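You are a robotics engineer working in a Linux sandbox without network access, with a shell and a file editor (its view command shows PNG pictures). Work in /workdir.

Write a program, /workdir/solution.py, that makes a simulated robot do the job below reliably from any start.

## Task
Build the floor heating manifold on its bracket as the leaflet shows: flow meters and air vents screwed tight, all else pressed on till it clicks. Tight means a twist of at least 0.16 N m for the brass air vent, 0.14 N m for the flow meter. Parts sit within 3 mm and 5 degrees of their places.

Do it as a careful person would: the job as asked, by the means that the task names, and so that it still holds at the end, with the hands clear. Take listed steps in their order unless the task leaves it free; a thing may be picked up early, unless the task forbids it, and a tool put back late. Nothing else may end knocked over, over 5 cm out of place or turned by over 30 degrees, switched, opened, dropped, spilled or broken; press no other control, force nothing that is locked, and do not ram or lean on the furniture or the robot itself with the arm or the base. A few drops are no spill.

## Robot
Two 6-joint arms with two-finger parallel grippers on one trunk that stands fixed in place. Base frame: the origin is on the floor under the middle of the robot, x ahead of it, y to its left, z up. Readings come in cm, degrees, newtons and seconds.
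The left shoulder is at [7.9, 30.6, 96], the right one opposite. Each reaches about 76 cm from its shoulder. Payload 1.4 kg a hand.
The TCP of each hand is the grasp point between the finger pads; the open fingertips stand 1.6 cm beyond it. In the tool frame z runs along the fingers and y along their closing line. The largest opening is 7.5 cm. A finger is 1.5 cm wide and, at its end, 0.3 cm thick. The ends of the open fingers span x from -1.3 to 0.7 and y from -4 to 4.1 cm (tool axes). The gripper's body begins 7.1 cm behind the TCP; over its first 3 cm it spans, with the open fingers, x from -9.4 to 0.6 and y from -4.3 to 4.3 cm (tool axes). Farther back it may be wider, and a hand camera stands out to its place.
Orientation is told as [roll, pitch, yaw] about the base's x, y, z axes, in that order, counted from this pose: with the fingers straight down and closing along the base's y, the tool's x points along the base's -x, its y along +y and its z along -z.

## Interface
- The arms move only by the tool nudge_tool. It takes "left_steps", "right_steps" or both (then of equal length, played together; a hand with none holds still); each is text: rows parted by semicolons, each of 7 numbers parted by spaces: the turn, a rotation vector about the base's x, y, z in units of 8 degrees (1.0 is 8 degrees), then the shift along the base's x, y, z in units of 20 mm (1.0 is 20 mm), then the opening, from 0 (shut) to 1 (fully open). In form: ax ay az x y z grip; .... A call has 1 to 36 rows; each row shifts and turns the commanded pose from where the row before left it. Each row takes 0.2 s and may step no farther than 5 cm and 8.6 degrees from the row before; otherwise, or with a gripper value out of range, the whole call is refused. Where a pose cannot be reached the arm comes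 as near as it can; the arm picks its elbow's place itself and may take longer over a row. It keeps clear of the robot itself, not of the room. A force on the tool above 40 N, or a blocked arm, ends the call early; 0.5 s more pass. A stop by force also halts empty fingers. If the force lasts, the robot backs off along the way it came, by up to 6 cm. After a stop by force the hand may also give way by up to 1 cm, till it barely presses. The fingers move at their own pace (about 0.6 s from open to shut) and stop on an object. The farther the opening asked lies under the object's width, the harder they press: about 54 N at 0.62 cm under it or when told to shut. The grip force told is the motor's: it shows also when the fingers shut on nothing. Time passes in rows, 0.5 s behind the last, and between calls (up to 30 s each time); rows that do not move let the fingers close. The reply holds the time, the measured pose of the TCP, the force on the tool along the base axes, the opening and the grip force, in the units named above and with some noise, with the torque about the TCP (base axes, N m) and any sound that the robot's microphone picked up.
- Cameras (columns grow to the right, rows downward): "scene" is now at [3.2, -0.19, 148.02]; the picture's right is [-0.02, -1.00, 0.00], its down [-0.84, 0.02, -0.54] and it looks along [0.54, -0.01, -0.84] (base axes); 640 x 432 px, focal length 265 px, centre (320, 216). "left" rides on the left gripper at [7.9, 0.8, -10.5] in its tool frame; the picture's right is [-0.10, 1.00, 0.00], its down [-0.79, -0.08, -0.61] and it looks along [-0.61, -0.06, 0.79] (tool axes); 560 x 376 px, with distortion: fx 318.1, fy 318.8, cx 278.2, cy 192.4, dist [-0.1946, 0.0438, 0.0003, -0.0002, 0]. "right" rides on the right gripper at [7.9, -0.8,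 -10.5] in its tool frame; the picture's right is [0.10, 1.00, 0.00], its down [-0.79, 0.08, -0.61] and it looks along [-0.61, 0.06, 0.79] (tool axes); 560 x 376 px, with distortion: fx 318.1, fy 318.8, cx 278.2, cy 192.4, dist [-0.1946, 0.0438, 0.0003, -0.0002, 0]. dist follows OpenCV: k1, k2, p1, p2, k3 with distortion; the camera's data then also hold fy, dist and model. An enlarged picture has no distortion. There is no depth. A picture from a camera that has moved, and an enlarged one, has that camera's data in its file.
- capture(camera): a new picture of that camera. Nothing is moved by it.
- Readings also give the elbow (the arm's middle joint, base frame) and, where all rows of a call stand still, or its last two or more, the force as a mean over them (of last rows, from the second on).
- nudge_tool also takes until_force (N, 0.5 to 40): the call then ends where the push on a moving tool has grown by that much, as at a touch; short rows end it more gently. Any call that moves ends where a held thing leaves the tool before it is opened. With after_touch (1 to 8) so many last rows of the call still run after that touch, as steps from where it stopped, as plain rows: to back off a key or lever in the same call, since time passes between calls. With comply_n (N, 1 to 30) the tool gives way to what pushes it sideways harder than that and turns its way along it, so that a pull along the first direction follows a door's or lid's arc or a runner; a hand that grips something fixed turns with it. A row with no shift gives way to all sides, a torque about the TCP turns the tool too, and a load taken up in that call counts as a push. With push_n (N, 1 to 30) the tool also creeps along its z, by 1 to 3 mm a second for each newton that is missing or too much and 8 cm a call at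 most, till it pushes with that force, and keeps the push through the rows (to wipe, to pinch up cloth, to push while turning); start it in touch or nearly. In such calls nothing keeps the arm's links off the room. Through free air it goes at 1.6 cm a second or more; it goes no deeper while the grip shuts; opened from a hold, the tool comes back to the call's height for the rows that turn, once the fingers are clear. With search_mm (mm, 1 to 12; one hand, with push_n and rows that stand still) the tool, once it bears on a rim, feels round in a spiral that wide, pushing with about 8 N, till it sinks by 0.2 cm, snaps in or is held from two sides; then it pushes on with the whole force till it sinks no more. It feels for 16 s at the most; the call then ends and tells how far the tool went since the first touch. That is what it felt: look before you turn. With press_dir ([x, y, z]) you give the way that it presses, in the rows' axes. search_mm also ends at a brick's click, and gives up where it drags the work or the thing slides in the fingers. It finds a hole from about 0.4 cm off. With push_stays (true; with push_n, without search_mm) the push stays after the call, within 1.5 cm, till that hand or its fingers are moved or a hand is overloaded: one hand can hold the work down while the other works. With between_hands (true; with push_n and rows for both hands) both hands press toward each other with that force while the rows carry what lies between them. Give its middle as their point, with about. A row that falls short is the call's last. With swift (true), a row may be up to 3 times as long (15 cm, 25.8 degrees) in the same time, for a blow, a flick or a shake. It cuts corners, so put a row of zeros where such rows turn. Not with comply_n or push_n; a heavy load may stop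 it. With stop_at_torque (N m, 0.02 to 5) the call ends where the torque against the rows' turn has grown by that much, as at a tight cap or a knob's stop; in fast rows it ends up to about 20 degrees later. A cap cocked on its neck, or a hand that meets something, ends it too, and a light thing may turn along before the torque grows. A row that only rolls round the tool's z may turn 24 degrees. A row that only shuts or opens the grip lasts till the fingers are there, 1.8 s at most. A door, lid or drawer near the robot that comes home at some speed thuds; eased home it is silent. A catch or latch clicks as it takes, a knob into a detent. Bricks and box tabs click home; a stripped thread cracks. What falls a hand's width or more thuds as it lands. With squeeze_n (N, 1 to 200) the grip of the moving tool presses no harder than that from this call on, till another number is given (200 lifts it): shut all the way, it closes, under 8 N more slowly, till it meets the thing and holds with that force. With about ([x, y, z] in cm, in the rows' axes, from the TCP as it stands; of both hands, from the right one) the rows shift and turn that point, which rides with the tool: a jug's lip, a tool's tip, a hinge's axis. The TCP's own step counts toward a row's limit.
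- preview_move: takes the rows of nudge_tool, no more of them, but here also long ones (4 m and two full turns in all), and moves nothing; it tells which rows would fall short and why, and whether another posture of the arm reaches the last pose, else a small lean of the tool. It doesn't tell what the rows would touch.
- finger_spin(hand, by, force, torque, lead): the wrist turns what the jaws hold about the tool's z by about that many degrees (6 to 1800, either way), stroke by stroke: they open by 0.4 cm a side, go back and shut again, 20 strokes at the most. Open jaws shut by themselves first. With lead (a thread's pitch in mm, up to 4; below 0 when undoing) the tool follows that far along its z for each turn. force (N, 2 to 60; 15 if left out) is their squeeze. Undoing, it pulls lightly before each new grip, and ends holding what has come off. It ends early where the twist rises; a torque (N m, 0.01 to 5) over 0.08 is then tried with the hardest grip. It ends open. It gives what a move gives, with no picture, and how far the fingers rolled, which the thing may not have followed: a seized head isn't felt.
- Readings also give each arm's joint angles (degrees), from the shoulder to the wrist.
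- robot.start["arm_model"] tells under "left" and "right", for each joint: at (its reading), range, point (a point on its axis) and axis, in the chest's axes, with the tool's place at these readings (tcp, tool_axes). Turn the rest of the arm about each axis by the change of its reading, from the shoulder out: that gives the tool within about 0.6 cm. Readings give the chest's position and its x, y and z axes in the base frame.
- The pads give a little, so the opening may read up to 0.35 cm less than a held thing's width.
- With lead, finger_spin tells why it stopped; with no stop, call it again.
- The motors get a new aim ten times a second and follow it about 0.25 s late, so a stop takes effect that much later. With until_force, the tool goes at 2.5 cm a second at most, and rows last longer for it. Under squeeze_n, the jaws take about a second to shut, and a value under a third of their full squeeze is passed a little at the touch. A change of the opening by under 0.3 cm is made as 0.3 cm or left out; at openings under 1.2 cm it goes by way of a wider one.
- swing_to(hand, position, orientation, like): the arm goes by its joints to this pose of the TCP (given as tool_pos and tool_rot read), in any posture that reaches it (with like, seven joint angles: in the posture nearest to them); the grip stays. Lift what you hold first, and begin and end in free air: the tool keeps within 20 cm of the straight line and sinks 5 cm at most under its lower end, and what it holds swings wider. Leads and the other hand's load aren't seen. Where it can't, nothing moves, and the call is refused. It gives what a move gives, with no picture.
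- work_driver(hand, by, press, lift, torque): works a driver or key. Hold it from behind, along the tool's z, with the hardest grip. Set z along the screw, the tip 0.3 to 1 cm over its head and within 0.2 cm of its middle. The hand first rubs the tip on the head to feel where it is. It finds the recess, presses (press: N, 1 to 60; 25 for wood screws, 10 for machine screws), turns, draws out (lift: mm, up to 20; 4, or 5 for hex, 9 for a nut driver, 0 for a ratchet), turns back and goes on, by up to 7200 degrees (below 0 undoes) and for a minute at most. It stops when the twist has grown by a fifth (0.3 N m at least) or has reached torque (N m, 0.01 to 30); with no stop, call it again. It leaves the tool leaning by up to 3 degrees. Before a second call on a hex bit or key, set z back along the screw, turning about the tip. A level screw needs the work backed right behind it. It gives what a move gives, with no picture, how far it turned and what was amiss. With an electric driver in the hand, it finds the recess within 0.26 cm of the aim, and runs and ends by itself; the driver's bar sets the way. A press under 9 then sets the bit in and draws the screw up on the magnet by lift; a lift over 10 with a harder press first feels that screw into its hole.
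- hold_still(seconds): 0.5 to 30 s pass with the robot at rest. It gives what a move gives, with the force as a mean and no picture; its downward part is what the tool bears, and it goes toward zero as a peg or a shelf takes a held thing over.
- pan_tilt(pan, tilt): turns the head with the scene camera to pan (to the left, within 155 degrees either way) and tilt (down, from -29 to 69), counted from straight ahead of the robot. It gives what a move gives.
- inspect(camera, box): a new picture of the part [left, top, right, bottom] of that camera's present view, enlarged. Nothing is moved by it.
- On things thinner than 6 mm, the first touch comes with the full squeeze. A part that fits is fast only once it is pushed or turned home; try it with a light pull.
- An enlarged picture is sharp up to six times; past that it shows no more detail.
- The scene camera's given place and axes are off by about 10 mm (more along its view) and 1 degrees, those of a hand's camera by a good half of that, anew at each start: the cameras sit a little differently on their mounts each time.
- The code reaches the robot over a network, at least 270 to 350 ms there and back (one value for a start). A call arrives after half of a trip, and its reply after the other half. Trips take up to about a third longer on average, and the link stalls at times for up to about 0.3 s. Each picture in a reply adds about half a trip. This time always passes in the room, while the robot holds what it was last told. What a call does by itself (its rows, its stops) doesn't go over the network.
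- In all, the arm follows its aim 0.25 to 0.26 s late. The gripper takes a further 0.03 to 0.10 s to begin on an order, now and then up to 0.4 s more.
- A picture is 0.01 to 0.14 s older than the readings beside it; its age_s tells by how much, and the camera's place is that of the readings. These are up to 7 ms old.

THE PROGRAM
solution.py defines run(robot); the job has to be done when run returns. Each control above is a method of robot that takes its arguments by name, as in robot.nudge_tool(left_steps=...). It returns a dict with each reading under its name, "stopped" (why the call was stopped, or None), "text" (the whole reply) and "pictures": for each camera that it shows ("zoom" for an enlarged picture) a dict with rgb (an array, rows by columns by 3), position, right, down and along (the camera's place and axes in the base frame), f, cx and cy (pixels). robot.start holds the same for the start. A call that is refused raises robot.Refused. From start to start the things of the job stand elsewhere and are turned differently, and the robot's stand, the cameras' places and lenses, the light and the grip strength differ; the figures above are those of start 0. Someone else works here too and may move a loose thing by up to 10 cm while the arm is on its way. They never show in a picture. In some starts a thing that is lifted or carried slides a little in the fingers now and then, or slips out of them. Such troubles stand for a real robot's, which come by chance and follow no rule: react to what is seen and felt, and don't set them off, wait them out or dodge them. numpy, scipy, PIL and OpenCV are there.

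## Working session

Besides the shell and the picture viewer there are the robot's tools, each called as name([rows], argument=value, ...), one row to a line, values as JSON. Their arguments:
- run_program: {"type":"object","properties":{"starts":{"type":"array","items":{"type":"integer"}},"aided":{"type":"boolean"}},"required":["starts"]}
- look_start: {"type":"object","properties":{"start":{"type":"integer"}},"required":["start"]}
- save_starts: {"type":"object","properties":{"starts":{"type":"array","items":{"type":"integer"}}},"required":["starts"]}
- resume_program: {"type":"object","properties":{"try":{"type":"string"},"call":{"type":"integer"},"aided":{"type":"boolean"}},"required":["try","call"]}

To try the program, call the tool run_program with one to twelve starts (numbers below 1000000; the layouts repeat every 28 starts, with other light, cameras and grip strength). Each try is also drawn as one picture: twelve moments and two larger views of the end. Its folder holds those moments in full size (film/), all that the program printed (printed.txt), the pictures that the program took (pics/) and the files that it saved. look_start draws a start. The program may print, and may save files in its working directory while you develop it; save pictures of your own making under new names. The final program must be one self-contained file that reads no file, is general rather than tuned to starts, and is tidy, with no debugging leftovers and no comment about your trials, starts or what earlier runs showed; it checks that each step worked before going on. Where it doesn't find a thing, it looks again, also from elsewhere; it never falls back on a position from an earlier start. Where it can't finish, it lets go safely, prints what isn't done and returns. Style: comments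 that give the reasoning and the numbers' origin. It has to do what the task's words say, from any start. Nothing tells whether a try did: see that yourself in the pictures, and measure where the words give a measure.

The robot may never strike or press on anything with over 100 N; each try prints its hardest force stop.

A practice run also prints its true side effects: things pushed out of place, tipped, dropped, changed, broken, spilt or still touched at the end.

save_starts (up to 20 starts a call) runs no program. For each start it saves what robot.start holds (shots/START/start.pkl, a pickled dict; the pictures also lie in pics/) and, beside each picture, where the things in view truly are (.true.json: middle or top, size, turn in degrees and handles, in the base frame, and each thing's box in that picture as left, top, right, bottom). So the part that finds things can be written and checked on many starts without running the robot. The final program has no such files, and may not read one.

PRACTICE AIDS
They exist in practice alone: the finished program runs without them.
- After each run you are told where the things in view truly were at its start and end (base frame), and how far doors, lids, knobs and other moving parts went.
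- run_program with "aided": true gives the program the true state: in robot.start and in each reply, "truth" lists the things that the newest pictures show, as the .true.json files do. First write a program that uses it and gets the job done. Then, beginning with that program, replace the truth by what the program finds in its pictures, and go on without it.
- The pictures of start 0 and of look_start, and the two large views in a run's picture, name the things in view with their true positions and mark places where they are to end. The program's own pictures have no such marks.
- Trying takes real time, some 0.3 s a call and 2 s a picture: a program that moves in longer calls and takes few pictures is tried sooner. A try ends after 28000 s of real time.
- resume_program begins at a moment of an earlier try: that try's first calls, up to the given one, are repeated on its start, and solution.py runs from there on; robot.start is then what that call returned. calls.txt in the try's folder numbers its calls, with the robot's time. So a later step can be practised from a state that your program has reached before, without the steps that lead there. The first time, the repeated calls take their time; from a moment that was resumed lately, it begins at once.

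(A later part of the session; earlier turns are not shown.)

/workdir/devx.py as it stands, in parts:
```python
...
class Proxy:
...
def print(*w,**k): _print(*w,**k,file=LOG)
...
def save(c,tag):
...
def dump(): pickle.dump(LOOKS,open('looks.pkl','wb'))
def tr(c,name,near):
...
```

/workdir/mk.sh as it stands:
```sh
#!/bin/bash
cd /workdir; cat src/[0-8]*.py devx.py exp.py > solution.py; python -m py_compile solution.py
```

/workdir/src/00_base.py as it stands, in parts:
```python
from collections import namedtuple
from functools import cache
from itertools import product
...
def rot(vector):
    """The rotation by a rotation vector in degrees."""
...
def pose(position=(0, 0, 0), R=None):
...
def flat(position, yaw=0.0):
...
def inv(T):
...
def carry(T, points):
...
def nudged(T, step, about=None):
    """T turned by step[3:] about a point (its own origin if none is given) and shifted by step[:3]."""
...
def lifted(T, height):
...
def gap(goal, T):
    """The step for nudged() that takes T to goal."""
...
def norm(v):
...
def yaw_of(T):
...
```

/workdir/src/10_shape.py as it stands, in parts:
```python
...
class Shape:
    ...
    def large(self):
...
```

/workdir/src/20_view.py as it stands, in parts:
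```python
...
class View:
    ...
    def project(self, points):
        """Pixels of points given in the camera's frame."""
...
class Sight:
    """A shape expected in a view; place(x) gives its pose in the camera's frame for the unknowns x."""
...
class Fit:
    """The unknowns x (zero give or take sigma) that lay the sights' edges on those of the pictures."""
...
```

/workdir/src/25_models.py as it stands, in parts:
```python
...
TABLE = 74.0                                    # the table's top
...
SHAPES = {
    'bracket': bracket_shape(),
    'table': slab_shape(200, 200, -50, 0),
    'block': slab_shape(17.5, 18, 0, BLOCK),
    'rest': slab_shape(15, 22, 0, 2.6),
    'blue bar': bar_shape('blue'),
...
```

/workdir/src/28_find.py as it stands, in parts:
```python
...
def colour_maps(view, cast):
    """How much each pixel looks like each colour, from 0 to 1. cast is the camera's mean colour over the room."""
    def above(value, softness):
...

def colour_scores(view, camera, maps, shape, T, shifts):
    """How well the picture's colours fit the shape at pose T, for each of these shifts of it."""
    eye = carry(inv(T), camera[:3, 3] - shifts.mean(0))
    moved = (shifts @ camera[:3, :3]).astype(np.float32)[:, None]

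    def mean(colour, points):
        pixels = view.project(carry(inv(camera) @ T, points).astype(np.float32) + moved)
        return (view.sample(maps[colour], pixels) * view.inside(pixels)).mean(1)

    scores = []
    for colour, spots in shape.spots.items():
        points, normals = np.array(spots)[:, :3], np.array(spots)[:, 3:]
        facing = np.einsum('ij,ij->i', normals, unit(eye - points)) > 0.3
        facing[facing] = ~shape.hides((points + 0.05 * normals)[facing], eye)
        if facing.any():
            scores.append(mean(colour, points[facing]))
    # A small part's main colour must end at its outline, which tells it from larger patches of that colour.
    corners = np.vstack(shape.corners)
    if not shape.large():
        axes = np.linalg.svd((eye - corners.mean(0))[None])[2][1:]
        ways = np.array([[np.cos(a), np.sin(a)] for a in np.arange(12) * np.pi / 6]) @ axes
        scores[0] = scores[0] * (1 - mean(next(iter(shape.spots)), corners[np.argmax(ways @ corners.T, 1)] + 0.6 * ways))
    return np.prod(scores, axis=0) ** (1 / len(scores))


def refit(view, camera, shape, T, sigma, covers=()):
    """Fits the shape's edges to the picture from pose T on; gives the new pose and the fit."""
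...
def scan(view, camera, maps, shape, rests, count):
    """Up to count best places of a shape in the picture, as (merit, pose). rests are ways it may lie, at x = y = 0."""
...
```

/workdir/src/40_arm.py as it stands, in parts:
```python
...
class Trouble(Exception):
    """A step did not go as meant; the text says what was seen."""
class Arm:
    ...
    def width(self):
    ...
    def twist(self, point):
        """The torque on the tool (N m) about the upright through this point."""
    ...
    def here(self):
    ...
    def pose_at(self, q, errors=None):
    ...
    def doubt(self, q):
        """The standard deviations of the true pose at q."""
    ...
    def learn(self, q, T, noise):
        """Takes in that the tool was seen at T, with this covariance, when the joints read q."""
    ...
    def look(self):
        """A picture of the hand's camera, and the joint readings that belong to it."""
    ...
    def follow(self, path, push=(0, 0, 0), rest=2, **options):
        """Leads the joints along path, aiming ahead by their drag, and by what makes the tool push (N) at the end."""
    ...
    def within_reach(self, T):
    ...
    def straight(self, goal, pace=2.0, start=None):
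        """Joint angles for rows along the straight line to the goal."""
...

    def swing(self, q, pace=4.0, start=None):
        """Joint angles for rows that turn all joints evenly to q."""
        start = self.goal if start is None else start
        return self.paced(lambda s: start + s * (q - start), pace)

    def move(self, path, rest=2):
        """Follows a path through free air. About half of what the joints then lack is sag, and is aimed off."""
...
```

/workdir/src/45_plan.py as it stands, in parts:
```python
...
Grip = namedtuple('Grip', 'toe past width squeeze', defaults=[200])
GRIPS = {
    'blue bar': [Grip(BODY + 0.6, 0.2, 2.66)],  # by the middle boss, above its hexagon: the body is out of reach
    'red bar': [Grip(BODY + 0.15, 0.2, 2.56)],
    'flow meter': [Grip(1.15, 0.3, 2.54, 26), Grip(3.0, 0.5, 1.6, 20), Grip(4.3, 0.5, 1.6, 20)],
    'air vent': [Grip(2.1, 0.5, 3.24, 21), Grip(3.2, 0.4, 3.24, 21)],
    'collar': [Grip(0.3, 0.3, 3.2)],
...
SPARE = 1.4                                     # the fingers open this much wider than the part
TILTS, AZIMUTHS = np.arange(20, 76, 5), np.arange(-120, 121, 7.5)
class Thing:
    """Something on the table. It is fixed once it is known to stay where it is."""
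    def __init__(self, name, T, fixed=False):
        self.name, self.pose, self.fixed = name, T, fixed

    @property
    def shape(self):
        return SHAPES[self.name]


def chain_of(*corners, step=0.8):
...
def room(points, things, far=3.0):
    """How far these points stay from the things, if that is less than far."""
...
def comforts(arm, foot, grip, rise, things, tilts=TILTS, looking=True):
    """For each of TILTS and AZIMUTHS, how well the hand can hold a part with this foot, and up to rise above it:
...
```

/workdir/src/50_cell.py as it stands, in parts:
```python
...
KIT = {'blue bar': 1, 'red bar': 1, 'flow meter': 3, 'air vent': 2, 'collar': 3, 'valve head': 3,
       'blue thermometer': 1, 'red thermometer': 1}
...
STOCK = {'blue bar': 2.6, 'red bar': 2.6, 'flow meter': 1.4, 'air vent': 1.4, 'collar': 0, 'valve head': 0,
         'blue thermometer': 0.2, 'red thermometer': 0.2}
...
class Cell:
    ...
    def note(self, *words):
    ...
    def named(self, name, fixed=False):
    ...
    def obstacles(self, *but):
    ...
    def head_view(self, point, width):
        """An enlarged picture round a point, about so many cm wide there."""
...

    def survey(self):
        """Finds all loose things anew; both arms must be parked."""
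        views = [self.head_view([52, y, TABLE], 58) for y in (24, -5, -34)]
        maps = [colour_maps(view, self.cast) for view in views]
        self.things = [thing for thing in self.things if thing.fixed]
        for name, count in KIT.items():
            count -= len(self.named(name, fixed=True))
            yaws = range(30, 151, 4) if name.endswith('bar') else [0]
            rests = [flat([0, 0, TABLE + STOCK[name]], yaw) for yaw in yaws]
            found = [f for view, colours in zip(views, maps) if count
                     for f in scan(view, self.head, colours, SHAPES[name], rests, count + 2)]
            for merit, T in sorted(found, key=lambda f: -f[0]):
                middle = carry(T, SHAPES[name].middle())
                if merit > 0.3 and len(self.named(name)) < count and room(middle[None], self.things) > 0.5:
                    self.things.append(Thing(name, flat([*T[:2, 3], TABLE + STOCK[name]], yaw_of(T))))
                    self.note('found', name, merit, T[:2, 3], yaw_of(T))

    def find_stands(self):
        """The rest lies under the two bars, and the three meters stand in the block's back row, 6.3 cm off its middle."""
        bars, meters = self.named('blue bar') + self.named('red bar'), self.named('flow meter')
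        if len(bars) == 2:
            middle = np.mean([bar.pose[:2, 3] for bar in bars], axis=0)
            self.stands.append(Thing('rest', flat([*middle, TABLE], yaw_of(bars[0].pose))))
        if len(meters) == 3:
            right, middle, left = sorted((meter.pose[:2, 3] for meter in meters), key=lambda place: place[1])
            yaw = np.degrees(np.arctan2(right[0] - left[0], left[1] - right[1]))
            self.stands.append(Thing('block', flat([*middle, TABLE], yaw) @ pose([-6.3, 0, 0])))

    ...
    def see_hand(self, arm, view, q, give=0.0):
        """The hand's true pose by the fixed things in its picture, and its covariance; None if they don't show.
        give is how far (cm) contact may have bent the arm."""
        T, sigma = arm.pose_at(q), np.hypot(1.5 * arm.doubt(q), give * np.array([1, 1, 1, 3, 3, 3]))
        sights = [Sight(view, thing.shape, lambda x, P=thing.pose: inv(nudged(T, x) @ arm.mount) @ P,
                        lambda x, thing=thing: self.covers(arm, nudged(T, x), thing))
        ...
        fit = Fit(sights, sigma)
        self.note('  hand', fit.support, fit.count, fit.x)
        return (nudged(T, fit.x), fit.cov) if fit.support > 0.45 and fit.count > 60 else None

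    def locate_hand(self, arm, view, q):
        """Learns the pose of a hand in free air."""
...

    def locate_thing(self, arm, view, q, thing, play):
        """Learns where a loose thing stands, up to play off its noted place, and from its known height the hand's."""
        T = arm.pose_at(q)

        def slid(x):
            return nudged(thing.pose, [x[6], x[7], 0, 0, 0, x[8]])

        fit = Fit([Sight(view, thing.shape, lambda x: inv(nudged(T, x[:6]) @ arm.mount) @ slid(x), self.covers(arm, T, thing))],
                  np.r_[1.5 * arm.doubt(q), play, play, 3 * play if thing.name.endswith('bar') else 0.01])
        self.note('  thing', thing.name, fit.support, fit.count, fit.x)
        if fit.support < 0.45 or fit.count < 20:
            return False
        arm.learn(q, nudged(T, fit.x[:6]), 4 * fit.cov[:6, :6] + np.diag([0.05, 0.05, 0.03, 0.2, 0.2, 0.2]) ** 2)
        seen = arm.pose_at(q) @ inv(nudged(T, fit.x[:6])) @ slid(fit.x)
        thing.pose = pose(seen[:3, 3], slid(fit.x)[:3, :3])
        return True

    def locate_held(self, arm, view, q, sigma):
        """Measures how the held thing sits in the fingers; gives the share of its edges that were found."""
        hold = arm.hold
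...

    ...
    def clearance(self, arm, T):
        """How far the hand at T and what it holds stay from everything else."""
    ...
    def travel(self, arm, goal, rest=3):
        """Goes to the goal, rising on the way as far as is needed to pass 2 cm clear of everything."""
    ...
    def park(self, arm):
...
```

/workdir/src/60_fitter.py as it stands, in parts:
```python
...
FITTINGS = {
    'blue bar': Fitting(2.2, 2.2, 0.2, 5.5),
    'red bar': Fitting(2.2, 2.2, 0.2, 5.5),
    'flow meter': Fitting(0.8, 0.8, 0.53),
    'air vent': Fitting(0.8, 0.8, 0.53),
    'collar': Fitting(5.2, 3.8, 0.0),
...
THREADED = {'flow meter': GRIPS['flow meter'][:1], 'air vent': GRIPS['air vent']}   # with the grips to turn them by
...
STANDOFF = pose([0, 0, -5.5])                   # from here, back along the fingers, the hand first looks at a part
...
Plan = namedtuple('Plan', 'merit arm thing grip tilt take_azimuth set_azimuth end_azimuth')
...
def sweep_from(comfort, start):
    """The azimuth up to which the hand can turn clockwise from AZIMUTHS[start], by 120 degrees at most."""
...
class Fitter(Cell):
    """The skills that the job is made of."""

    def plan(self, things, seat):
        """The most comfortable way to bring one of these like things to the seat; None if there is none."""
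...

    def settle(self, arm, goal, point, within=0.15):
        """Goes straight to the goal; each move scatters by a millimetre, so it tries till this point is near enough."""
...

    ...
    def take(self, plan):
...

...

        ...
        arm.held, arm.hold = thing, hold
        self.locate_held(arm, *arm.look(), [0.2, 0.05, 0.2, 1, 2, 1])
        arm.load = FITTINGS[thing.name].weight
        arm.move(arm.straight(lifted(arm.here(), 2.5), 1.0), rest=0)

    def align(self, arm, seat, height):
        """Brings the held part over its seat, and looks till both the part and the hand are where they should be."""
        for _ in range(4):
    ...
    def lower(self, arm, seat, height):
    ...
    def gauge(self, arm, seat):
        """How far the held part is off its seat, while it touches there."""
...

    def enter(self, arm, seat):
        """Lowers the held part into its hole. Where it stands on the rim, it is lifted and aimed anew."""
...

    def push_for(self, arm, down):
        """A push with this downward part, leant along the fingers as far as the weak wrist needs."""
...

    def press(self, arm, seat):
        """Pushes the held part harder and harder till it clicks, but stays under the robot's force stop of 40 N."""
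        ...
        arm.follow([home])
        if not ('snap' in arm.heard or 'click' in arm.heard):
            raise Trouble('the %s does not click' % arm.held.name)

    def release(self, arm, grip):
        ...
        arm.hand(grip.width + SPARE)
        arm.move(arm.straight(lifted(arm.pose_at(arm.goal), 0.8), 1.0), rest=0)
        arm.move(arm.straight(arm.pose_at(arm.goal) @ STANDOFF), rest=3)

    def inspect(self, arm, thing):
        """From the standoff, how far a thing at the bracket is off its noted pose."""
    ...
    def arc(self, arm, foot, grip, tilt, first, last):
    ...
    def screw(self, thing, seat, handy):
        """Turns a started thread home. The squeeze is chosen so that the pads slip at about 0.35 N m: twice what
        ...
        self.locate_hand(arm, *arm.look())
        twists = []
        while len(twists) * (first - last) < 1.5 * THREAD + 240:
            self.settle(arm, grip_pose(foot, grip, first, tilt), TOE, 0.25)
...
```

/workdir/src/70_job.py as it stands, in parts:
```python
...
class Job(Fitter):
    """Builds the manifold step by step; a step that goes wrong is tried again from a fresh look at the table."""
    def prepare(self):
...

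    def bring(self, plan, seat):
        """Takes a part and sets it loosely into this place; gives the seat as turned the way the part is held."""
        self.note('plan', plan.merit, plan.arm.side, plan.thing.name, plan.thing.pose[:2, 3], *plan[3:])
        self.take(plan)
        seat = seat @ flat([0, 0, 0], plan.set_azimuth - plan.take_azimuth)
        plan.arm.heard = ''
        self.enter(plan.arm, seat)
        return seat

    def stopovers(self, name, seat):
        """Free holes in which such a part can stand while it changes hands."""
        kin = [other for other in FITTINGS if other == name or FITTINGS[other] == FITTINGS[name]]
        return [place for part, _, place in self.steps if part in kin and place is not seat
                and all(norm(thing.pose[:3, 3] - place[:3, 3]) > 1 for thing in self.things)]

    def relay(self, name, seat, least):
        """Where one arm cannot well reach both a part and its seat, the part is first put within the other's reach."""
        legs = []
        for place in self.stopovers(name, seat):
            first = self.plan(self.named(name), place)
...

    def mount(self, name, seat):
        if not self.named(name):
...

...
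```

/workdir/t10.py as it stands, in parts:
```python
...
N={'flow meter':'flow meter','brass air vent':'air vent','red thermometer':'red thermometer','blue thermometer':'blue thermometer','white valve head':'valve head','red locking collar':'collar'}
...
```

```bash
cd /workdir
python - <<'E'
import re
def sub(path, old, new):
    s=open(path).read(); assert s.count(old)==1,(path,old,s.count(old)); open(path,'w').write(s.replace(old,new))
A='src/40_arm.py'
sub(A,'''    def swing(self, q, pace=4.0, start=None):''','''    def toward(self, goal, pace=2.0):
        """The same, but only as far as the arm reaches."""
        start = self.pose_at(self.goal)
        for share in (1, 0.75, 0.5, 0.25):
            with suppress(Trouble):
                return self.straight(nudged(start, share * gap(goal, start)), pace)
        return []

    def swing(self, q, pace=4.0, start=None):''')
sub('src/00_base.py','from functools import cache','from contextlib import suppress\nfrom functools import cache')
sub('src/45_plan.py','''        self.name, self.pose, self.fixed = name, T, fixed
''','''        self.name, self.pose, self.fixed = name, T, fixed
        self.level = True                       # it stands on something level whose height is known
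        self.started = False                    # its thread has caught

    def stands_in(self, seat):
        return norm((self.pose - seat)[:2, 3]) < 1 and -1 < (self.pose - seat)[2, 3] < 6
''')
C='src/50_cell.py'
s=open(C).read()
a=s.index('    def survey(self)');b=s.index('    def find_stands')
s=s[:a]+'''    def judge(self, view, maps, name, T, sigma):
        """Fits a part to the head's picture from pose T on; gives how well edges and colours agree, and the pose."""
        covers = [(thing.shape, inv(self.head) @ thing.pose, 0.0) for thing in self.stands + self.things if thing.fixed]
        T, fit = refit(view, self.head, SHAPES[name], T, sigma, covers)
        return fit.support * colour_scores(view, self.head, maps, SHAPES[name], T, np.zeros((1, 3)))[0], T

    def occupant(self, name, seat, heights):
        """The part that stands in this seat at one of these heights, or None."""
        view = self.head_view(carry(seat, SHAPES[name].middle()), 44 if SHAPES[name].large() else 22)
        maps = colour_maps(view, self.cast)
        merit, T = max((self.judge(view, maps, name, lifted(seat, height), [0.15, 0.15, 0.3, 3, 3, 1]) for height in heights),
                       key=lambda found: found[0])
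        self.note('occupant', name, merit, gap(T, seat))
        if merit > 0.4:
            thing = Thing(name, T)
            thing.level = False
            return thing

    def survey(self):
        """Finds the loose things on the table anew; both arms must be parked."""
        views = [self.head_view([52, y, TABLE], 58) for y in (24, -5, -34)]
        maps = [colour_maps(view, self.cast) for view in views]
        self.things = [thing for thing in self.things if thing.fixed or not thing.level]
        for view, colours in zip(views, maps):
            free = 1 - silhouette(view, self.head, self.things)
            colours.update({colour: free * likeness for colour, likeness in colours.items()})
        for name, count in KIT.items():
            count -= len(self.named(name, fixed=True))
            yaws = range(30, 151, 4) if name.endswith('bar') else [0]
            rests = [flat([0, 0, TABLE + STOCK[name]], yaw) for yaw in yaws]
            found = [f for view, colours in zip(views, maps) if count
                     for f in scan(view, self.head, colours, SHAPES[name], rests, count + 2)]
            for merit, T in sorted(found, key=lambda f: -f[0]):
                middle = carry(T, SHAPES[name].middle())
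                if merit > 0.3 and len(self.named(name)) < count and room(middle[None], self.things) > 0.5:
                    self.things.append(Thing(name, flat([*T[:2, 3], TABLE + STOCK[name]], yaw_of(T))))
                    self.note('found', name, merit, T[:2, 3], yaw_of(T))

'''+s[b:]
a=s.index('    def locate_thing');b=s.index('    def locate_held')
s=s[:a]+'''    def locate_thing(self, arm, view, q, thing, play):
        """Learns where a loose thing stands, up to play off its noted place, and from its known height the hand's."""
        if not thing.level:
            self.locate_hand(arm, view, q)
        T, free = arm.pose_at(q), 0.01 if thing.level else play
        fit = Fit([Sight(view, thing.shape, lambda x: inv(nudged(T, x[:6]) @ arm.mount) @ nudged(thing.pose, x[6:]),
                         self.covers(arm, T, thing))],
                  np.r_[1.5 * arm.doubt(q), play, play, free, 8 * free, 8 * free, 3 * play if thing.shape.large() else 0.01])
        self.note('  thing', thing.name, fit.support, fit.count, fit.x)
        if fit.support < 0.45 or fit.count < 20:
            return False
        arm.learn(q, nudged(T, fit.x[:6]), 4 * fit.cov[:6, :6] + np.diag([0.05, 0.05, 0.03, 0.2, 0.2, 0.2]) ** 2)
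        fitted = nudged(thing.pose, fit.x[6:])
        thing.pose = pose((arm.pose_at(q) @ inv(nudged(T, fit.x[:6])) @ fitted)[:3, 3], fitted[:3, :3])
        return True

'''+s[b:]
s=s.replace('if fit.support > 0.45 and fit.count > 60 else None','if fit.support > 0.38 and fit.count > 60 else None')
open(C,'w').write(s)
sub('src/28_find.py','def colour_scores(','''def silhouette(view, camera, things):
    """1 where these things show in the picture and 0 elsewhere; a board, on which others may lie, is left out."""
    mask = np.zeros((view.height, view.width), np.float32)
    for thing in things:
        for corners in thing.shape.corners[thing.name == 'bracket':]:
            pixels = view.project(carry(inv(camera) @ thing.pose, corners))
            cv2.fillConvexPoly(mask, cv2.convexHull(pixels.round().astype(np.int32)), 1)
    return cv2.dilate(mask, np.ones((5, 5)))


def colour_scores(''')

F='src/60_fitter.py'
s=open(F).read()
a=s.index('    def plan(self');b=s.index('    def settle')
s=s[:a]+'''    def plans(self, arm, grip, things, seat):
        """The ways for this arm to bring one of these like things to the seat with this grip."""
        name = things[0].name
        sets = comforts(arm, seat, grip, FITTINGS[name].clear + 1.0, self.obstacles(*things) + [Thing(name, seat)]
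                        + [thing for thing in things if not thing.stands_in(seat)])
        for thing in sorted(things, key=lambda thing: norm(thing.pose[:3, 3] - arm.chain.points[0])) if sets.any() else ():
            takes, puts = comforts(arm, thing.pose, grip, 2.5, self.obstacles(), TILTS[sets.any(1)]), sets
            one_heading = thing.shape.large() or thing.stands_in(seat)
            if one_heading:
                takes = puts = np.minimum(takes, sets)
            # Among equals, take the middle of what is possible; to start a thread, leave room to turn.
            takes, puts = (c + 0.2 * cv2.GaussianBlur(c, (0, 0), 1.5) * (c > 0) for c in (takes, puts))
            plans = []
            for tilt, take, put, comfort in zip(TILTS, takes, puts, sets):
                ends = np.array([sweep_from(comfort, k) for k in range(len(AZIMUTHS))])
                put = put * (0.4 + 0.6 * np.minimum((AZIMUTHS - ends) / 75, 1) if name in THREADED else 1)
                if take.any() and put.any():
                    plans.append(Plan(min(take.max(), put.max()) - 0.004 * abs(tilt - 40), arm, thing, grip, tilt,
                                      AZIMUTHS[(put if one_heading else take).argmax()], AZIMUTHS[put.argmax()],
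                                      ends[put.argmax()]))
            yield from sorted(plans, key=lambda plan: -plan.merit)[:1]

    def plan(self, things, seat):
        """The first way that is comfortable, or else the best one; None if there is none."""
        best = None
        for arm in sorted(self.arms.values(), key=lambda arm: norm(things[0].pose[:3, 3] - arm.chain.points[0])):
            for plan in (plan for grip in GRIPS[things[0].name] for plan in self.plans(arm, grip, things, seat)):
                if plan.merit > 0.8:
                    return plan
                if not best or plan.merit > best.merit:
                    best = plan
        return best

'''+s[b:]
s=s.replace('''        self.locate_held(arm, *arm.look(), [0.2, 0.05, 0.2, 1, 2, 1])
        arm.load = FITTINGS[thing.name].weight
        arm.move(arm.straight(lifted(arm.here(), 2.5), 1.0), rest=0)
''','''        self.locate_held(arm, *arm.look(), [0.2, 0.05, 0.2, 1, 2, 1])

    def lift(self, arm):
        arm.load = FITTINGS[arm.held.name].weight
        arm.move(arm.toward(lifted(arm.here(), 2.5), 1.0), rest=0)
''')
a=s.index('    def enter(self');b=s.index('    def push_for')
s=s[:a]+'''    def stir(self, arm, seat, height):
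        """Leads a part that bears lightly on its hole's rim round a spiral, so that it drops in."""
        spots = [rot([0, 0, 36 * k]) @ [0.1 + 0.015 * k, 0, 0] for k in range(30)] + [np.zeros(3)]
        arm.follow([arm.within_reach(pose(spot) @ lifted(seat, height) @ inv(arm.hold)) for spot in spots])

    def sink(self, arm, seat):
        """Lowers the held part into its hole; tells whether it went in."""
        _, rim, loose, _ = FITTINGS[arm.held.name]
        height, inside = max(rim - 0.9, loose - 0.2), max(rim - 0.5, (rim + loose) / 2)
        self.lower(arm, seat, height)
        if self.gauge(arm, seat)[2] > inside - 0.08:
            self.stir(arm, seat, height)
            if self.gauge(arm, seat)[2] > inside:
                return False
        self.lower(arm, seat, loose - 0.1)
        return True

    def enter(self, arm, seat):
        """Brings the held part into its hole from above. Where it stands on the rim, it is lifted and aimed anew."""
        fitting = FITTINGS[arm.held.name]
        for _ in range(5):
            self.align(arm, seat, fitting.rim + 0.45)
            if self.sink(arm, seat):
                return
        raise Trouble('the %s does not go in' % arm.held.name)

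    def holds(self, arm, seat, height):
        """Whether the part stays down when the hand rises by 7 mm, which pulls with about 5 N."""
        self.lower(arm, seat, height + 0.7)
        stays = self.gauge(arm, seat)[2] < height + 0.25
        if stays:
            self.lower(arm, seat, height)
        return stays

    def start_thread(self, arm, seat, angle):
        """Turns the part that lies in its hole while pushing lightly, till its thread has caught."""
        loose = FITTINGS[arm.held.name].loose
        for _ in range(3):
            turned = [seat @ flat([0, 0, loose - 0.1], a) for a in np.arange(0, angle - 1, -7.5)]
            arm.follow([arm.within_reach(T @ inv(arm.hold)) for T in turned], push=(0, 0, -4))
            if self.holds(arm, seat @ flat([0, 0, 0], angle), loose):
                arm.held.started = True
                return
            arm.move([arm.within_reach(lifted(T, 0.9) @ inv(arm.hold)) for T in turned[::-1]])
            self.enter(arm, seat)
        raise Trouble('the thread of the %s does not catch' % arm.held.name)

'''+s[b:]
s=s.replace('''        arm.move(arm.straight(lifted(arm.pose_at(arm.goal), 0.8), 1.0), rest=0)
        arm.move(arm.straight(arm.pose_at(arm.goal) @ STANDOFF), rest=3)''','''        arm.move(arm.toward(lifted(arm.pose_at(arm.goal), 0.8), 1.0), rest=0)
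        arm.move(arm.toward(arm.pose_at(arm.goal) @ STANDOFF), rest=3)''')
s=s.replace('''        twists = []
        while''','''        arm.follow(self.arc(arm, lifted(foot, 0.8), grip, tilt, first, last))
        self.note('  idle twist', arm.twist(seat[:3, 3]))
        arm.move(self.arc(arm, lifted(foot, 0.8), grip, tilt, last, first))
        twists = []
        while''')
s=s.replace('''        if not ('snap' in arm.heard or 'click' in arm.heard):
            raise''','''        if not ('snap' in arm.heard or 'click' in arm.heard or self.holds(arm, seat, 0.0)):
            self.lower(arm, seat, FITTINGS[arm.held.name].loose - 0.1)
            raise''')
open(F,'w').write(s)

J='src/70_job.py'
s=open(J).read()
a=s.index('    def bring(self');b=s.index('    def stopovers')
s=s[:a]+'''    def bring(self, plan, seat):
        """Takes a part and sets it loosely into this place; gives the seat as turned the way the part is held."""
        self.note('plan', plan.merit, plan.arm.side, plan.thing.name, plan.thing.pose[:2, 3], *plan[3:])
        arm, fitting = plan.arm, FITTINGS[plan.thing.name]
        self.take(plan)
        seat = seat @ flat([0, 0, 0], plan.set_azimuth - plan.take_azimuth)
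        arm.heard = ''
        if plan.thing.stands_in(seat):
            if self.sink(arm, seat):
                return seat
        else:
            self.lift(arm)
            self.travel(arm, lifted(seat, fitting.clear + 1.2) @ inv(arm.hold))
            if fitting.clear > fitting.rim + 0.2:
                self.align(arm, seat, fitting.clear + 0.5)
        self.enter(arm, seat)
        return seat

'''+s[b:]
s=s.replace('''        kin = [other for other in FITTINGS if other == name or FITTINGS[other] == FITTINGS[name]]''','''        kin = [other for other in FITTINGS if FITTINGS[other] == FITTINGS[name] and not SHAPES[name].large()]''')
a=s.index('    def mount(self')
s=s[:a]+'''    def choose(self, name, seat):
        """The way to bring a part to this seat; one that stands there already comes first."""
        things = [thing for thing in self.named(name) if thing.stands_in(seat)] or self.named(name)
        if not things:
            raise Trouble('no %s is in sight' % name)
        plan = self.plan(things, seat)
        if (not plan or plan.merit < 0.15) and not things[0].stands_in(seat):
            self.relay(name, seat, plan.merit + 0.1 if plan else -1)
            plan = self.plan(things, seat)
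        if not plan:
            raise Trouble('no hand can bring the %s to its place' % name)
        return plan

    def mount(self, name, seat):
        arm, thing = None, next((thing for thing in self.named(name) if thing.started), None)
        if not thing:
            plan = self.choose(name, seat)
            arm, thing = plan.arm, plan.thing
            turned = self.bring(plan, seat)
            if name in THREADED:
                self.start_thread(arm, turned, plan.end_azimuth - plan.set_azimuth)
            else:
                self.press(arm, turned)
            thing.pose, thing.level = seat, False
            self.release(arm, plan.grip)
        if name in THREADED:
            thing.pose = lifted(seat, FITTINGS[name].loose)
            arm = self.screw(thing, seat, arm)
        thing.pose = seat
        off = self.inspect(arm, thing)
        if norm(off[:3]) > 0.3:
            raise Trouble('the %s sits %.1f cm off its place' % (name, norm(off[:3])))
        thing.fixed, thing.started = True, False

    def recover(self, name, seat):
        for arm in self.arms.values():
            if arm.opening < 1 or self.clearance(arm, arm.here()) < 1:
                self.release(arm, Grip(0, 0, max(arm.width() if arm.opening < 1 else arm.opening - SPARE, 2)))
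            self.park(arm)
        self.things = [thing for thing in self.things if thing.fixed or thing.started]
        if not any(thing.started for thing in self.things):
            thing = self.occupant(name, seat, {0.0, *FITTINGS[name][1:3]})
            self.things += [thing] if thing else []
        self.survey()

    def build(self):
        for name, where, seat in self.steps:
            self.do_step(name, where, seat)

    def do_step(self, name, where, seat):
        for _ in range(4):
            try:
                self.mount(name, seat)
                return True
            except Trouble as trouble:
                print('%s, %s: %s' % (name, where, trouble))
                self.recover(name, seat)
        return False
'''
open(J,'w').write(s)
E
cat > exp.py <<'E'
def run(robot):
    try: go(robot)
    finally: dump()
def go(robot):
    rb=Proxy(robot);c=Job(rb);c.prepare();save(c,'prep')
    for i,(name,where,seat) in enumerate(c.steps):
        print('=== STEP',i,name,'t=%.0f'%rb.t)
        ok=c.do_step(name,where,seat);print('DONE' if ok else 'FAILED',i,name,tr(c,name,seat[:3,3]));save(c,str(i))
        if not ok and i<2: break
    for a in c.arms.values(): c.park(a)
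E
cat >> devx.py <<'E'
_pf=Fitter.push_for
def _pf2(self,arm,down):
    if down>=30:
        v,q=arm.look();h=arm.hold;self.locate_held(arm,v,q,[.2,.05,.2,1,3,1]);d=gap(arm.hold,h);arm.hold=h
        print('   PRESS before',down,'slip',d.round(2),tr(self,arm.held.name,(arm.here()@h)[:3,3]))
    return _pf(self,arm,down)
Fitter.push_for=_pf2
E
./mk.sh; cat t10.py; cat lib.py | head -40
```

```text
from lib import *
import os
os.environ['OMP_NUM_THREADS']='1'
N={'flow meter':'flow meter','brass air vent':'air vent','red thermometer':'red thermometer','blue thermometer':'blue thermometer','white valve head':'valve head','red locking collar':'collar'}
def world(st):
    class RB: start=start(st)
    c=Job(RB);S=RB.start
    tr=json.load(open(f'shots/{st}/pics/000_scene.true.json'))['things']
    f=f'tmp/br{st}.pkl'
    if not os.path.exists(f):
        v=View(S['pictures']['scene'])
        r=scan(v,v.read,colour_maps(v,v.rgb.reshape(-1,3).mean(0)),SHAPES['bracket'],[flat([0,0,74],y) for y in range(-20,21,4)],2)
        pickle.dump(r,open(f,'wb'))
    m,T=pickle.load(open(f,'rb'))[0]
    c.bracket=Thing('bracket',flat([*T[:2,3],74],yaw_of(T)),True)
    c.things=[c.bracket]+[Thing(N[t['name']],flat(t['centre'][:2]+[74+STOCK[N[t['name']]]])) for t in tr if t['name'] in N]
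    c.things+=[Thing(t['name'].split()[0]+' bar',flat(t['centre'][:2]+[76.6],t['yaw']+90)@pose([0,-.75,0])) for t in tr if t['name'].endswith(' bar')]
    c.find_stands();c.steps=steps(c.bracket.pose);return c,m
def job(st):
    c,m=world(st);out=['%d br %.2f %s %.0f:'%(st,m,c.bracket.pose[:2,3].round(),yaw_of(c.bracket.pose))];t0=time.time()
    for name,where,seat in c.steps:
        p=c.plan(c.named(name),seat) if c.named(name) else None
        s=name[0]+name.split()[-1][0]
        if not c.named(name): s+='?'
        elif p: s+='%s%.0f/%d'%(p.arm.side[0].upper(),p.merit*100,p.tilt);c.things.remove(p.thing)
        else: s+='---';c.things.remove(c.named(name)[0])
        th=Thing(name,seat,True)
        if name in THREADED:
            k=c.best_stroke(th,lifted(seat,.26),p.arm if p else None);s+='(%d|%s%d/%d)'%(p.set_azimuth-p.end_azimuth if p else 0,k.arm.side[0].upper(),k.first-k.last,k.tilt)
        c.things.append(th);out.append(s)
    return ' '.join(out)+' %.0fs'%(time.time()-t0)
if __name__=='__main__':
    from multiprocessing import Pool
    with Pool(2) as p:
        for r in p.imap(job,map(int,sys.argv[1:])): print(r,flush=True)
import glob,pickle,time,json,sys
for f in sorted(glob.glob('/workdir/src/[0-8]*.py')): exec(compile(open(f).read(),f,'exec'))
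from util import pic,load
from PIL import Image
np.set_printoptions(precision=2,suppress=True,linewidth=200)
_c=open('/workdir/cal.py').read();exec(_c[_c.index('def overlay'):])
def pics(folder,kind=''): return sorted(glob.glob(f'/workdir/runs/{folder}/pics/*{kind}.png'))
def start(st): return pickle.load(open(f'/workdir/shots/{st}/start.pkl','rb'))
from pk import picmap
def ck(run,tag):
    import types
    m=types.ModuleType('devns');m.__dict__.update(globals())
    class Proxy: pass
    m.Proxy=Proxy;sys.modules['devns']=m
    return pickle.load(open(f'/workdir/runs/{run}/ck_{tag}.pkl','rb'))
def shot(run,call): return View(load(picmap(run)[call]))
def draw(view,items,scale=2,flip=True):
    """items: (shape, in_camera, covers, colour)"""
    return overlay(view,[(Trace(view,s,T,cv).pixels(T),col) for s,T,cv,col in items],scale,flip=flip)
```

```bash
cd /workdir; timeout 550 python t10.py 0 5 9 12
```

```text
0 br 0.88 [53. -6.] -0: bbL71/45 rbL30/55 fmR59/55(67|R75/60) fmR65/55(82|R90/55) fmR63/55(75|R105/60) avR109/45(75|R97/60) avR107/45(90|R120/45) ccL52/50 ccR106/45 ccR110/45 vhR70/50 vhR70/50 vhR69/50 rtR36/55 btR77/45 47s
5 br 0.32 [53. -1.] 0: bbL72/45 rbL34/50 fmR52/65(75|L97/60) fmR64/55(75|R82/55) fmR64/55(82|R105/60) avR108/45(75|R105/60) avR111/45(82|R120/45) ccL106/45 ccR56/50 ccR108/45 vhR70/50 vhR70/50 vhR69/50 rtR-4/60 btR75/55 49s
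9 br 0.80 [52. -3.] -1: bbL72/45 rbL34/50 fmR56/60(75|L97/60) fmR65/55(75|R82/60) fmR66/55(75|R105/55) avR107/45(75|R105/50) avR111/45(90|R120/45) ccL92/45 ccR101/45 ccR68/45 vhR70/50 vhR70/50 vhR69/50 rtR25/55 btR75/55 49s
12 br 0.88 [54. -1.] -1: bbL72/45 rbL33/55 fmR51/65(75|L90/55) fmR58/60(75|R75/60) fmR64/55(82|R90/55) avR104/45(75|R97/60) avR110/45(82|R120/45) ccL56/50 ccR52/50 ccR79/45 vhR70/50 vhR70/50 vhR69/50 rt--- btR75/55 45s
```

```bash
cd /workdir; ./mk.sh; grep -c "" solution.py; tail -12 solution.py
```

```text
1702
    return _pf(self,arm,down)
Fitter.push_for=_pf2
def run(robot):
    try: go(robot)
    finally: dump()
def go(robot):
    rb=Proxy(robot);c=Job(rb);c.prepare();save(c,'prep')
    for i,(name,where,seat) in enumerate(c.steps):
        print('=== STEP',i,name,'t=%.0f'%rb.t)
        ok=c.do_step(name,where,seat);print('DONE' if ok else 'FAILED',i,name,tr(c,name,seat[:3,3]));save(c,str(i))
        if not ok and i<2: break
    for a in c.arms.values(): c.park(a)
```

run_program(starts=[1,2,4,5,6,8], aided=true)

```text
start 1: the program ran to its end; ended at 2906 s after 1257 calls; force stops 1, the hardest at 50 N; side effects: heat head on the floor; picture: runs/026_start1/film.png
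truly, at the start (base frame, cm): red flow bar middle [53.3, 22.6, 78.3], turned 10.0 degrees; blue return bar middle [54.7, 14.7, 78.3], turned 10.0 degrees; flow meter middle [65.4, -30.2, 78.6], turned -86.0 degrees; flow meter middle [65.8, -36.1, 78.6], turned -86.0 degrees; flow meter middle [66.2, -42.1, 78.6], turned -86.0 degrees; red locking collar middle [40.6, 3.2, 74.9], turned -101.0 degrees; red locking collar middle [42.8, -4.1, 74.9], turned -114.0 degrees; red locking collar middle [42.6, -11.0, 74.9], turned -109.0 degrees; brass air vent middle [59.4, -30.6, 78.3], turned -86.0 degrees; brass air vent middle [60.2, -42.5, 78.3], turned -86.0 degrees; white valve head middle [42.2, -22.3, 76.7], turned -60.0 degrees; white valve head middle [43.1, -33.1, 76.7], turned -110.0 degrees; white valve head middle [43.5, -40.4, 76.7], turned -86.0 degrees; red thermometer middle [52.9, -31.0, 75.8], turned -86.0 degrees; blue thermometer middle [53.7, -43.0, 75.8], turned -86.0 degrees; bar rest middle [54.7, 18.8, 75.3], turned -80.0 degrees
truly, at the end (base frame, cm): red flow bar middle [62.5, -5.8, 84.3], turned -90.0 degrees; blue return bar middle [52.5, -5.8, 80.3], turned -90.0 degrees; flow meter middle [62.5, -1.0, 89.0], turned -57.0 degrees; flow meter middle [62.5, -6.5, 89.0], turned -16.0 degrees; flow meter middle [66.2, -42.1, 78.6], turned -86.0 degrees; red locking collar middle [62.5, -12.0, 87.9], turned -110.0 degrees; red locking collar middle [62.5, -6.5, 87.9], turned -95.0 degrees; red locking collar middle [62.5, -1.0, 87.9], turned -71.0 degrees; brass air vent middle [62.5, -18.3, 88.7], turned -88.0 degrees; brass air vent middle [52.5, -18.3, 84.7], turned -70.0 degrees; white valve head middle [52.8, -0.8, 85.0], turned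 30.0 degrees; white valve head middle [58.5, 14.8, 76.6], turned 10.0 degrees; red thermometer middle [62.5, 5.3, 87.5], turned -72.0 degrees; blue thermometer middle [52.5, 5.3, 83.8], turned -57.0 degrees; drilled parts block middle [59.6, -36.6, 75.1], turned -86.0 degrees

start 2: the program ran to its end; ended at 3609 s after 1564 calls; force stops 0; side effects: heat head on the floor; picture: runs/026_start2/film.png
truly, at the start (base frame, cm): red flow bar middle [48.6, 31.2, 78.3], turned -3.0 degrees; blue return bar middle [48.2, 23.2, 78.3], turned -3.0 degrees; flow meter middle [67.2, -21.6, 78.6], turned -91.0 degrees; flow meter middle [67.1, -27.6, 78.6], turned -91.0 degrees; flow meter middle [67.0, -33.6, 78.6], turned -91.0 degrees; red locking collar middle [42.3, 12.3, 74.9], turned -120.0 degrees; red locking collar middle [43.1, 4.8, 74.9], turned -106.0 degrees; red locking collar middle [42.4, -11.0, 74.9], turned -99.0 degrees; brass air vent middle [61.2, -21.5, 78.3], turned -91.0 degrees; brass air vent middle [61.0, -33.5, 78.3], turned -91.0 degrees; white valve head middle [45.7, -22.6, 76.7], turned -112.0 degrees; white valve head middle [45.4, -29.5, 76.7], turned -112.0 degrees; white valve head middle [42.9, -38.0, 76.7], turned -79.0 degrees; red thermometer middle [54.7, -21.4, 75.8], turned -91.0 degrees; blue thermometer middle [54.5, -33.4, 75.8], turned -91.0 degrees; bar rest middle [49.1, 27.2, 75.3], turned -93.0 degrees
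truly, at the end (base frame, cm): red flow bar middle [62.5, -0.8, 84.3], turned -90.0 degrees; blue return bar middle [52.5, -0.7, 80.3], turned -90.0 degrees; flow meter middle [67.2, -21.6, 78.6], turned -91.0 degrees; flow meter middle [67.1, -27.6, 78.6], turned -91.0 degrees; flow meter middle [62.5, 4.0, 89.0], turned -66.0 degrees; red locking collar middle [62.5, 4.0, 87.9], turned -143.0 degrees; red locking collar middle [62.5, -7.0, 87.9], turned -100.0 degrees; red locking collar middle [62.5, -1.5, 87.9], turned -76.0 degrees; brass air vent middle [61.2, -21.5, 78.3], turned -91.0 degrees; brass air vent middle [62.5, -13.3, 88.7], turned -73.0 degrees; white valve head middle [52.5, 4.0, 84.8], turned -90.0 degrees; white valve head middle [52.8, -1.2, 85.1], turned 9.0 degrees; red thermometer middle [70.1, 6.5, 76.0], turned -115.0 degrees; blue thermometer middle [52.5, 10.3, 83.5], turned -84.0 degrees; bar rest middle [49.1, 27.2, 75.3], turned -93.0 degrees

start 4: the program ran to its end; ended at 3707 s after 1575 calls; force stops 0; side effects: none; picture: runs/026_start4/film.png
truly, at the start (base frame, cm): red flow bar middle [48.6, 28.8, 78.3], turned 6.0 degrees; blue return bar middle [49.4, 20.8, 78.3], turned 6.0 degrees; flow meter middle [67.7, -27.3, 78.6], turned -90.0 degrees; flow meter middle [67.7, -33.3, 78.6], turned -90.0 degrees; flow meter middle [67.7, -39.3, 78.6], turned -90.0 degrees; red locking collar middle [42.6, 9.0, 74.9], turned -102.0 degrees; red locking collar middle [43.3, 0.9, 74.9], turned -68.0 degrees; red locking collar middle [43.5, -10.5, 74.9], turned -61.0 degrees; brass air vent middle [61.7, -27.3, 78.3], turned -90.0 degrees; brass air vent middle [61.7, -39.3, 78.3], turned -90.0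 degrees; white valve head middle [45.4, -21.1, 76.7], turned -65.0 degrees; white valve head middle [42.7, -28.9, 76.7], turned -96.0 degrees; white valve head middle [46.1, -35.6, 76.7], turned -102.0 degrees; red thermometer middle [55.2, -27.2, 75.8], turned -90.0 degrees; blue thermometer middle [55.2, -39.2, 75.8], turned -90.0 degrees; bar rest middle [49.7, 24.9, 75.3], turned -84.0 degrees
truly, at the end (base frame, cm): red flow bar middle [62.5, -0.8, 84.3], turned -90.0 degrees; blue return bar middle [52.5, -0.7, 80.3], turned -90.0 degrees; flow meter middle [62.5, -1.5, 89.0], turned -1.0 degrees; flow meter middle [62.5, 4.0, 89.0], turned -42.0 degrees; flow meter middle [67.7, -39.2, 78.6], turned -91.0 degrees; red locking collar middle [62.5, 4.0, 87.9], turned -116.0 degrees; red locking collar middle [62.5, -1.5, 87.9], turned -75.0 degrees; red locking collar middle [62.5, -7.0, 87.9], turned -40.0 degrees; brass air vent middle [62.5, -13.3, 88.7], turned -61.0 degrees; brass air vent middle [61.7, -39.2, 78.3], turned -91.0 degrees; white valve head middle [52.5, -1.5, 84.9], turned 10.0 degrees; white valve head middle [52.5, 4.0, 84.8], turned -44.0 degrees; white valve head middle [47.8, -35.6, 76.0], turned -81.0 degrees; red thermometer middle [62.5, 10.3, 87.5], turned -82.0 degrees; blue thermometer middle [52.5, 10.3, 83.5], turned -82.0 degrees; bar rest middle [49.7, 24.9, 75.3], turned -84.0 degrees

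start 5: the program ran to its end; ended at 3033 s after 1297 calls; force stops 0; side effects: none; picture: runs/026_start5/film.png
truly, at the start (base frame, cm): red flow bar middle [54.1, 33.0, 78.3], turned -6.0 degrees; blue return bar middle [53.3, 25.0, 78.3], turned -6.0 degrees; flow meter middle [64.8, -25.0, 78.6], turned -81.0 degrees; flow meter middle [65.7, -31.0, 78.6], turned -81.0 degrees; flow meter middle [66.6, -36.9, 78.6], turned -81.0 degrees; red locking collar middle [39.6, 8.2, 74.9], turned -91.0 degrees; red locking collar middle [45.1, -14.2, 74.9], turned -80.0 degrees; red locking collar middle [43.9, -1.6, 74.9], turned -109.0 degrees; brass air vent middle [58.8, -25.9, 78.3], turned -81.0 degrees; brass air vent middle [60.6, -37.8, 78.3], turned -81.0 degrees; white valve head middle [44.4, -21.7, 76.7], turned -109.0 degrees; white valve head middle [42.2, -29.9, 76.7], turned -81.0 degrees; white valve head middle [40.8, -39.0, 76.7], turned -89.0 degrees; red thermometer middle [52.4, -26.9, 75.8], turned -81.0 degrees; blue thermometer middle [54.2, -38.8, 75.8], turned -81.0 degrees; bar rest middle [54.5, 28.9, 75.3], turned -96.0 degrees
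truly, at the end (base frame, cm): red flow bar middle [62.5, -0.8, 84.3], turned -90.0 degrees; blue return bar middle [52.5, -0.7, 80.3], turned -90.0 degrees; flow meter middle [62.5, 4.0, 89.0], turned -5.0 degrees; flow meter middle [62.5, -1.5, 89.0], turned -29.0 degrees; flow meter middle [62.5, -7.0, 89.0], turned -54.0 degrees; red locking collar middle [62.5, 4.0, 87.9], turned -77.0 degrees; red locking collar middle [62.5, -7.0, 87.9], turned -56.0 degrees; red locking collar middle [62.5, -1.5, 87.9], turned -95.0 degrees; brass air vent middle [62.5, -13.3, 88.7], turned -74.0 degrees; brass air vent middle [60.6, -37.8, 78.3], turned -82.0 degrees; white valve head middle [52.5, -6.9, 84.9], turned -94.0 degrees; white valve head middle [52.5, -1.5, 84.8], turned -66.0 degrees; white valve head middle [52.5, 4.0, 84.8], turned 1.0 degrees; red thermometer middle [68.5, 8.4, 76.3], turned -164.0 degrees; blue thermometer middle [52.5, 10.3, 83.5], turned -71.0 degrees; bar rest middle [54.5, 28.9, 75.3], turned -96.0 degrees

start 6: the program ran to its end; ended at 3686 s after 1505 calls; force stops 0; side effects: heat head on the floor; picture: runs/026_start6/film.png
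truly, at the start (base frame, cm): red flow bar middle [55.5, 31.1, 78.3], turned -5.0 degrees; blue return bar middle [54.8, 23.1, 78.3], turned -5.0 degrees; flow meter middle [68.9, -24.3, 78.6], turned -94.0 degrees; flow meter middle [68.5, -30.3, 78.6], turned -94.0 degrees; flow meter middle [68.0, -36.3, 78.6], turned -94.0 degrees; red locking collar middle [41.7, 4.5, 74.9], turned -114.0 degrees; red locking collar middle [45.9, -1.7, 74.9], turned -81.0 degrees; red locking collar middle [42.1, -12.8, 74.9], turned -69.0 degrees; brass air vent middle [62.9, -23.9, 78.3], turned -94.0 degrees; brass air vent middle [62.0, -35.8, 78.3], turned -94.0 degrees; white valve head middle [41.3, -20.8, 76.7], turned -81.0 degrees; white valve head middle [48.1, -29.2, 76.7], turned -70.0 degrees; white valve head middle [41.3, -39.6, 76.7], turned -79.0 degrees; red thermometer middle [56.5, -23.4, 75.8], turned -94.0 degrees; blue thermometer middle [55.5, -35.3, 75.8], turned -94.0 degrees; bar rest middle [55.9, 27.1, 75.3], turned -95.0 degrees
truly, at the end (base frame, cm): red flow bar middle [62.5, -0.8, 84.3], turned -90.0 degrees; blue return bar middle [52.5, -0.7, 80.3], turned -90.0 degrees; flow meter middle [68.9, -24.3, 78.6], turned -94.0 degrees; flow meter middle [68.5, -30.3, 78.6], turned -94.0 degrees; flow meter middle [62.5, 4.0, 89.0], turned -64.0 degrees; red locking collar middle [62.5, 4.0, 87.9], turned -99.0 degrees; red locking collar middle [62.5, -7.0, 87.9], turned -67.0 degrees; red locking collar middle [62.5, -1.5, 87.9], turned -31.0 degrees; brass air vent middle [62.9, -23.9, 78.3], turned -94.0 degrees; brass air vent middle [62.5, -13.3, 88.7], turned -69.0 degrees; white valve head middle [52.8, -1.2, 85.2], turned -5.0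 degrees; white valve head middle [52.6, 4.0, 84.9], turned -45.0 degrees; red thermometer middle [62.5, 10.3, 87.5], turned -95.0 degrees; blue thermometer middle [52.5, 10.3, 83.5], turned -94.0 degrees; bar rest middle [55.9, 27.1, 75.3], turned -95.0 degrees

start 8: the program ran to its end; ended at 2854 s after 1208 calls; force stops 0; side effects: none; picture: runs/026_start8/film.png
truly, at the start (base frame, cm): red flow bar middle [49.7, 32.8, 78.3], turned 1.0 degrees; blue return bar middle [49.8, 24.8, 78.3], turned 1.0 degrees; flow meter middle [66.3, -24.1, 78.6], turned -96.0 degrees; flow meter middle [65.7, -30.1, 78.6], turned -96.0 degrees; flow meter middle [65.1, -36.1, 78.6], turned -96.0 degrees; red locking collar middle [40.2, 5.5, 74.9], turned -72.0 degrees; red locking collar middle [43.1, -0.6, 74.9], turned -80.0 degrees; red locking collar middle [41.8, -8.6, 74.9], turned -77.0 degrees; brass air vent middle [60.3, -23.5, 78.3], turned -96.0 degrees; brass air vent middle [59.2, -35.5, 78.3], turned -96.0 degrees; white valve head middle [45.3, -19.6, 76.7], turned -119.0 degrees; white valve head middle [42.7, -27.4, 76.7], turned -80.0 degrees; white valve head middle [41.6, -36.7, 76.7], turned -65.0 degrees; red thermometer middle [53.9, -22.9, 75.8], turned -96.0 degrees; blue thermometer middle [52.7, -34.9, 75.8], turned -96.0 degrees; drilled parts block middle [59.5, -29.5, 75.1], turned -96.0 degrees
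truly, at the end (base frame, cm): red flow bar middle [62.5, -0.8, 84.3], turned -90.0 degrees; blue return bar middle [52.5, -0.8, 80.3], turned -90.0 degrees; flow meter middle [62.5, -7.0, 89.0], turned -73.0 degrees; flow meter middle [62.5, -1.5, 89.0], turned -28.0 degrees; flow meter middle [62.5, 4.0, 89.0], turned -65.0 degrees; red locking collar middle [62.5, 4.0, 87.9], turned -72.0 degrees; red locking collar middle [62.5, -7.0, 87.9], turned -74.0 degrees; red locking collar middle [62.5, -1.5, 87.9], turned -54.0 degrees; brass air vent middle [52.5, -13.3, 84.7], turned -96.0 degrees; brass air vent middle [62.5, -13.3, 88.7], turned -81.0 degrees; white valve head middle [52.5, -7.0, 84.8], turned -119.0 degrees; white valve head middle [52.5, -1.5, 84.8], turned -79.0 degrees; white valve head middle [52.5, 4.1, 84.9], turned 25.0 degrees; red thermometer middle [62.5, 10.3, 87.5], turned -67.0 degrees; blue thermometer middle [52.5, 10.3, 83.5], turned -95.0 degrees; bar rest middle [50.5, 28.8, 75.3], turned -89.0 degrees
```

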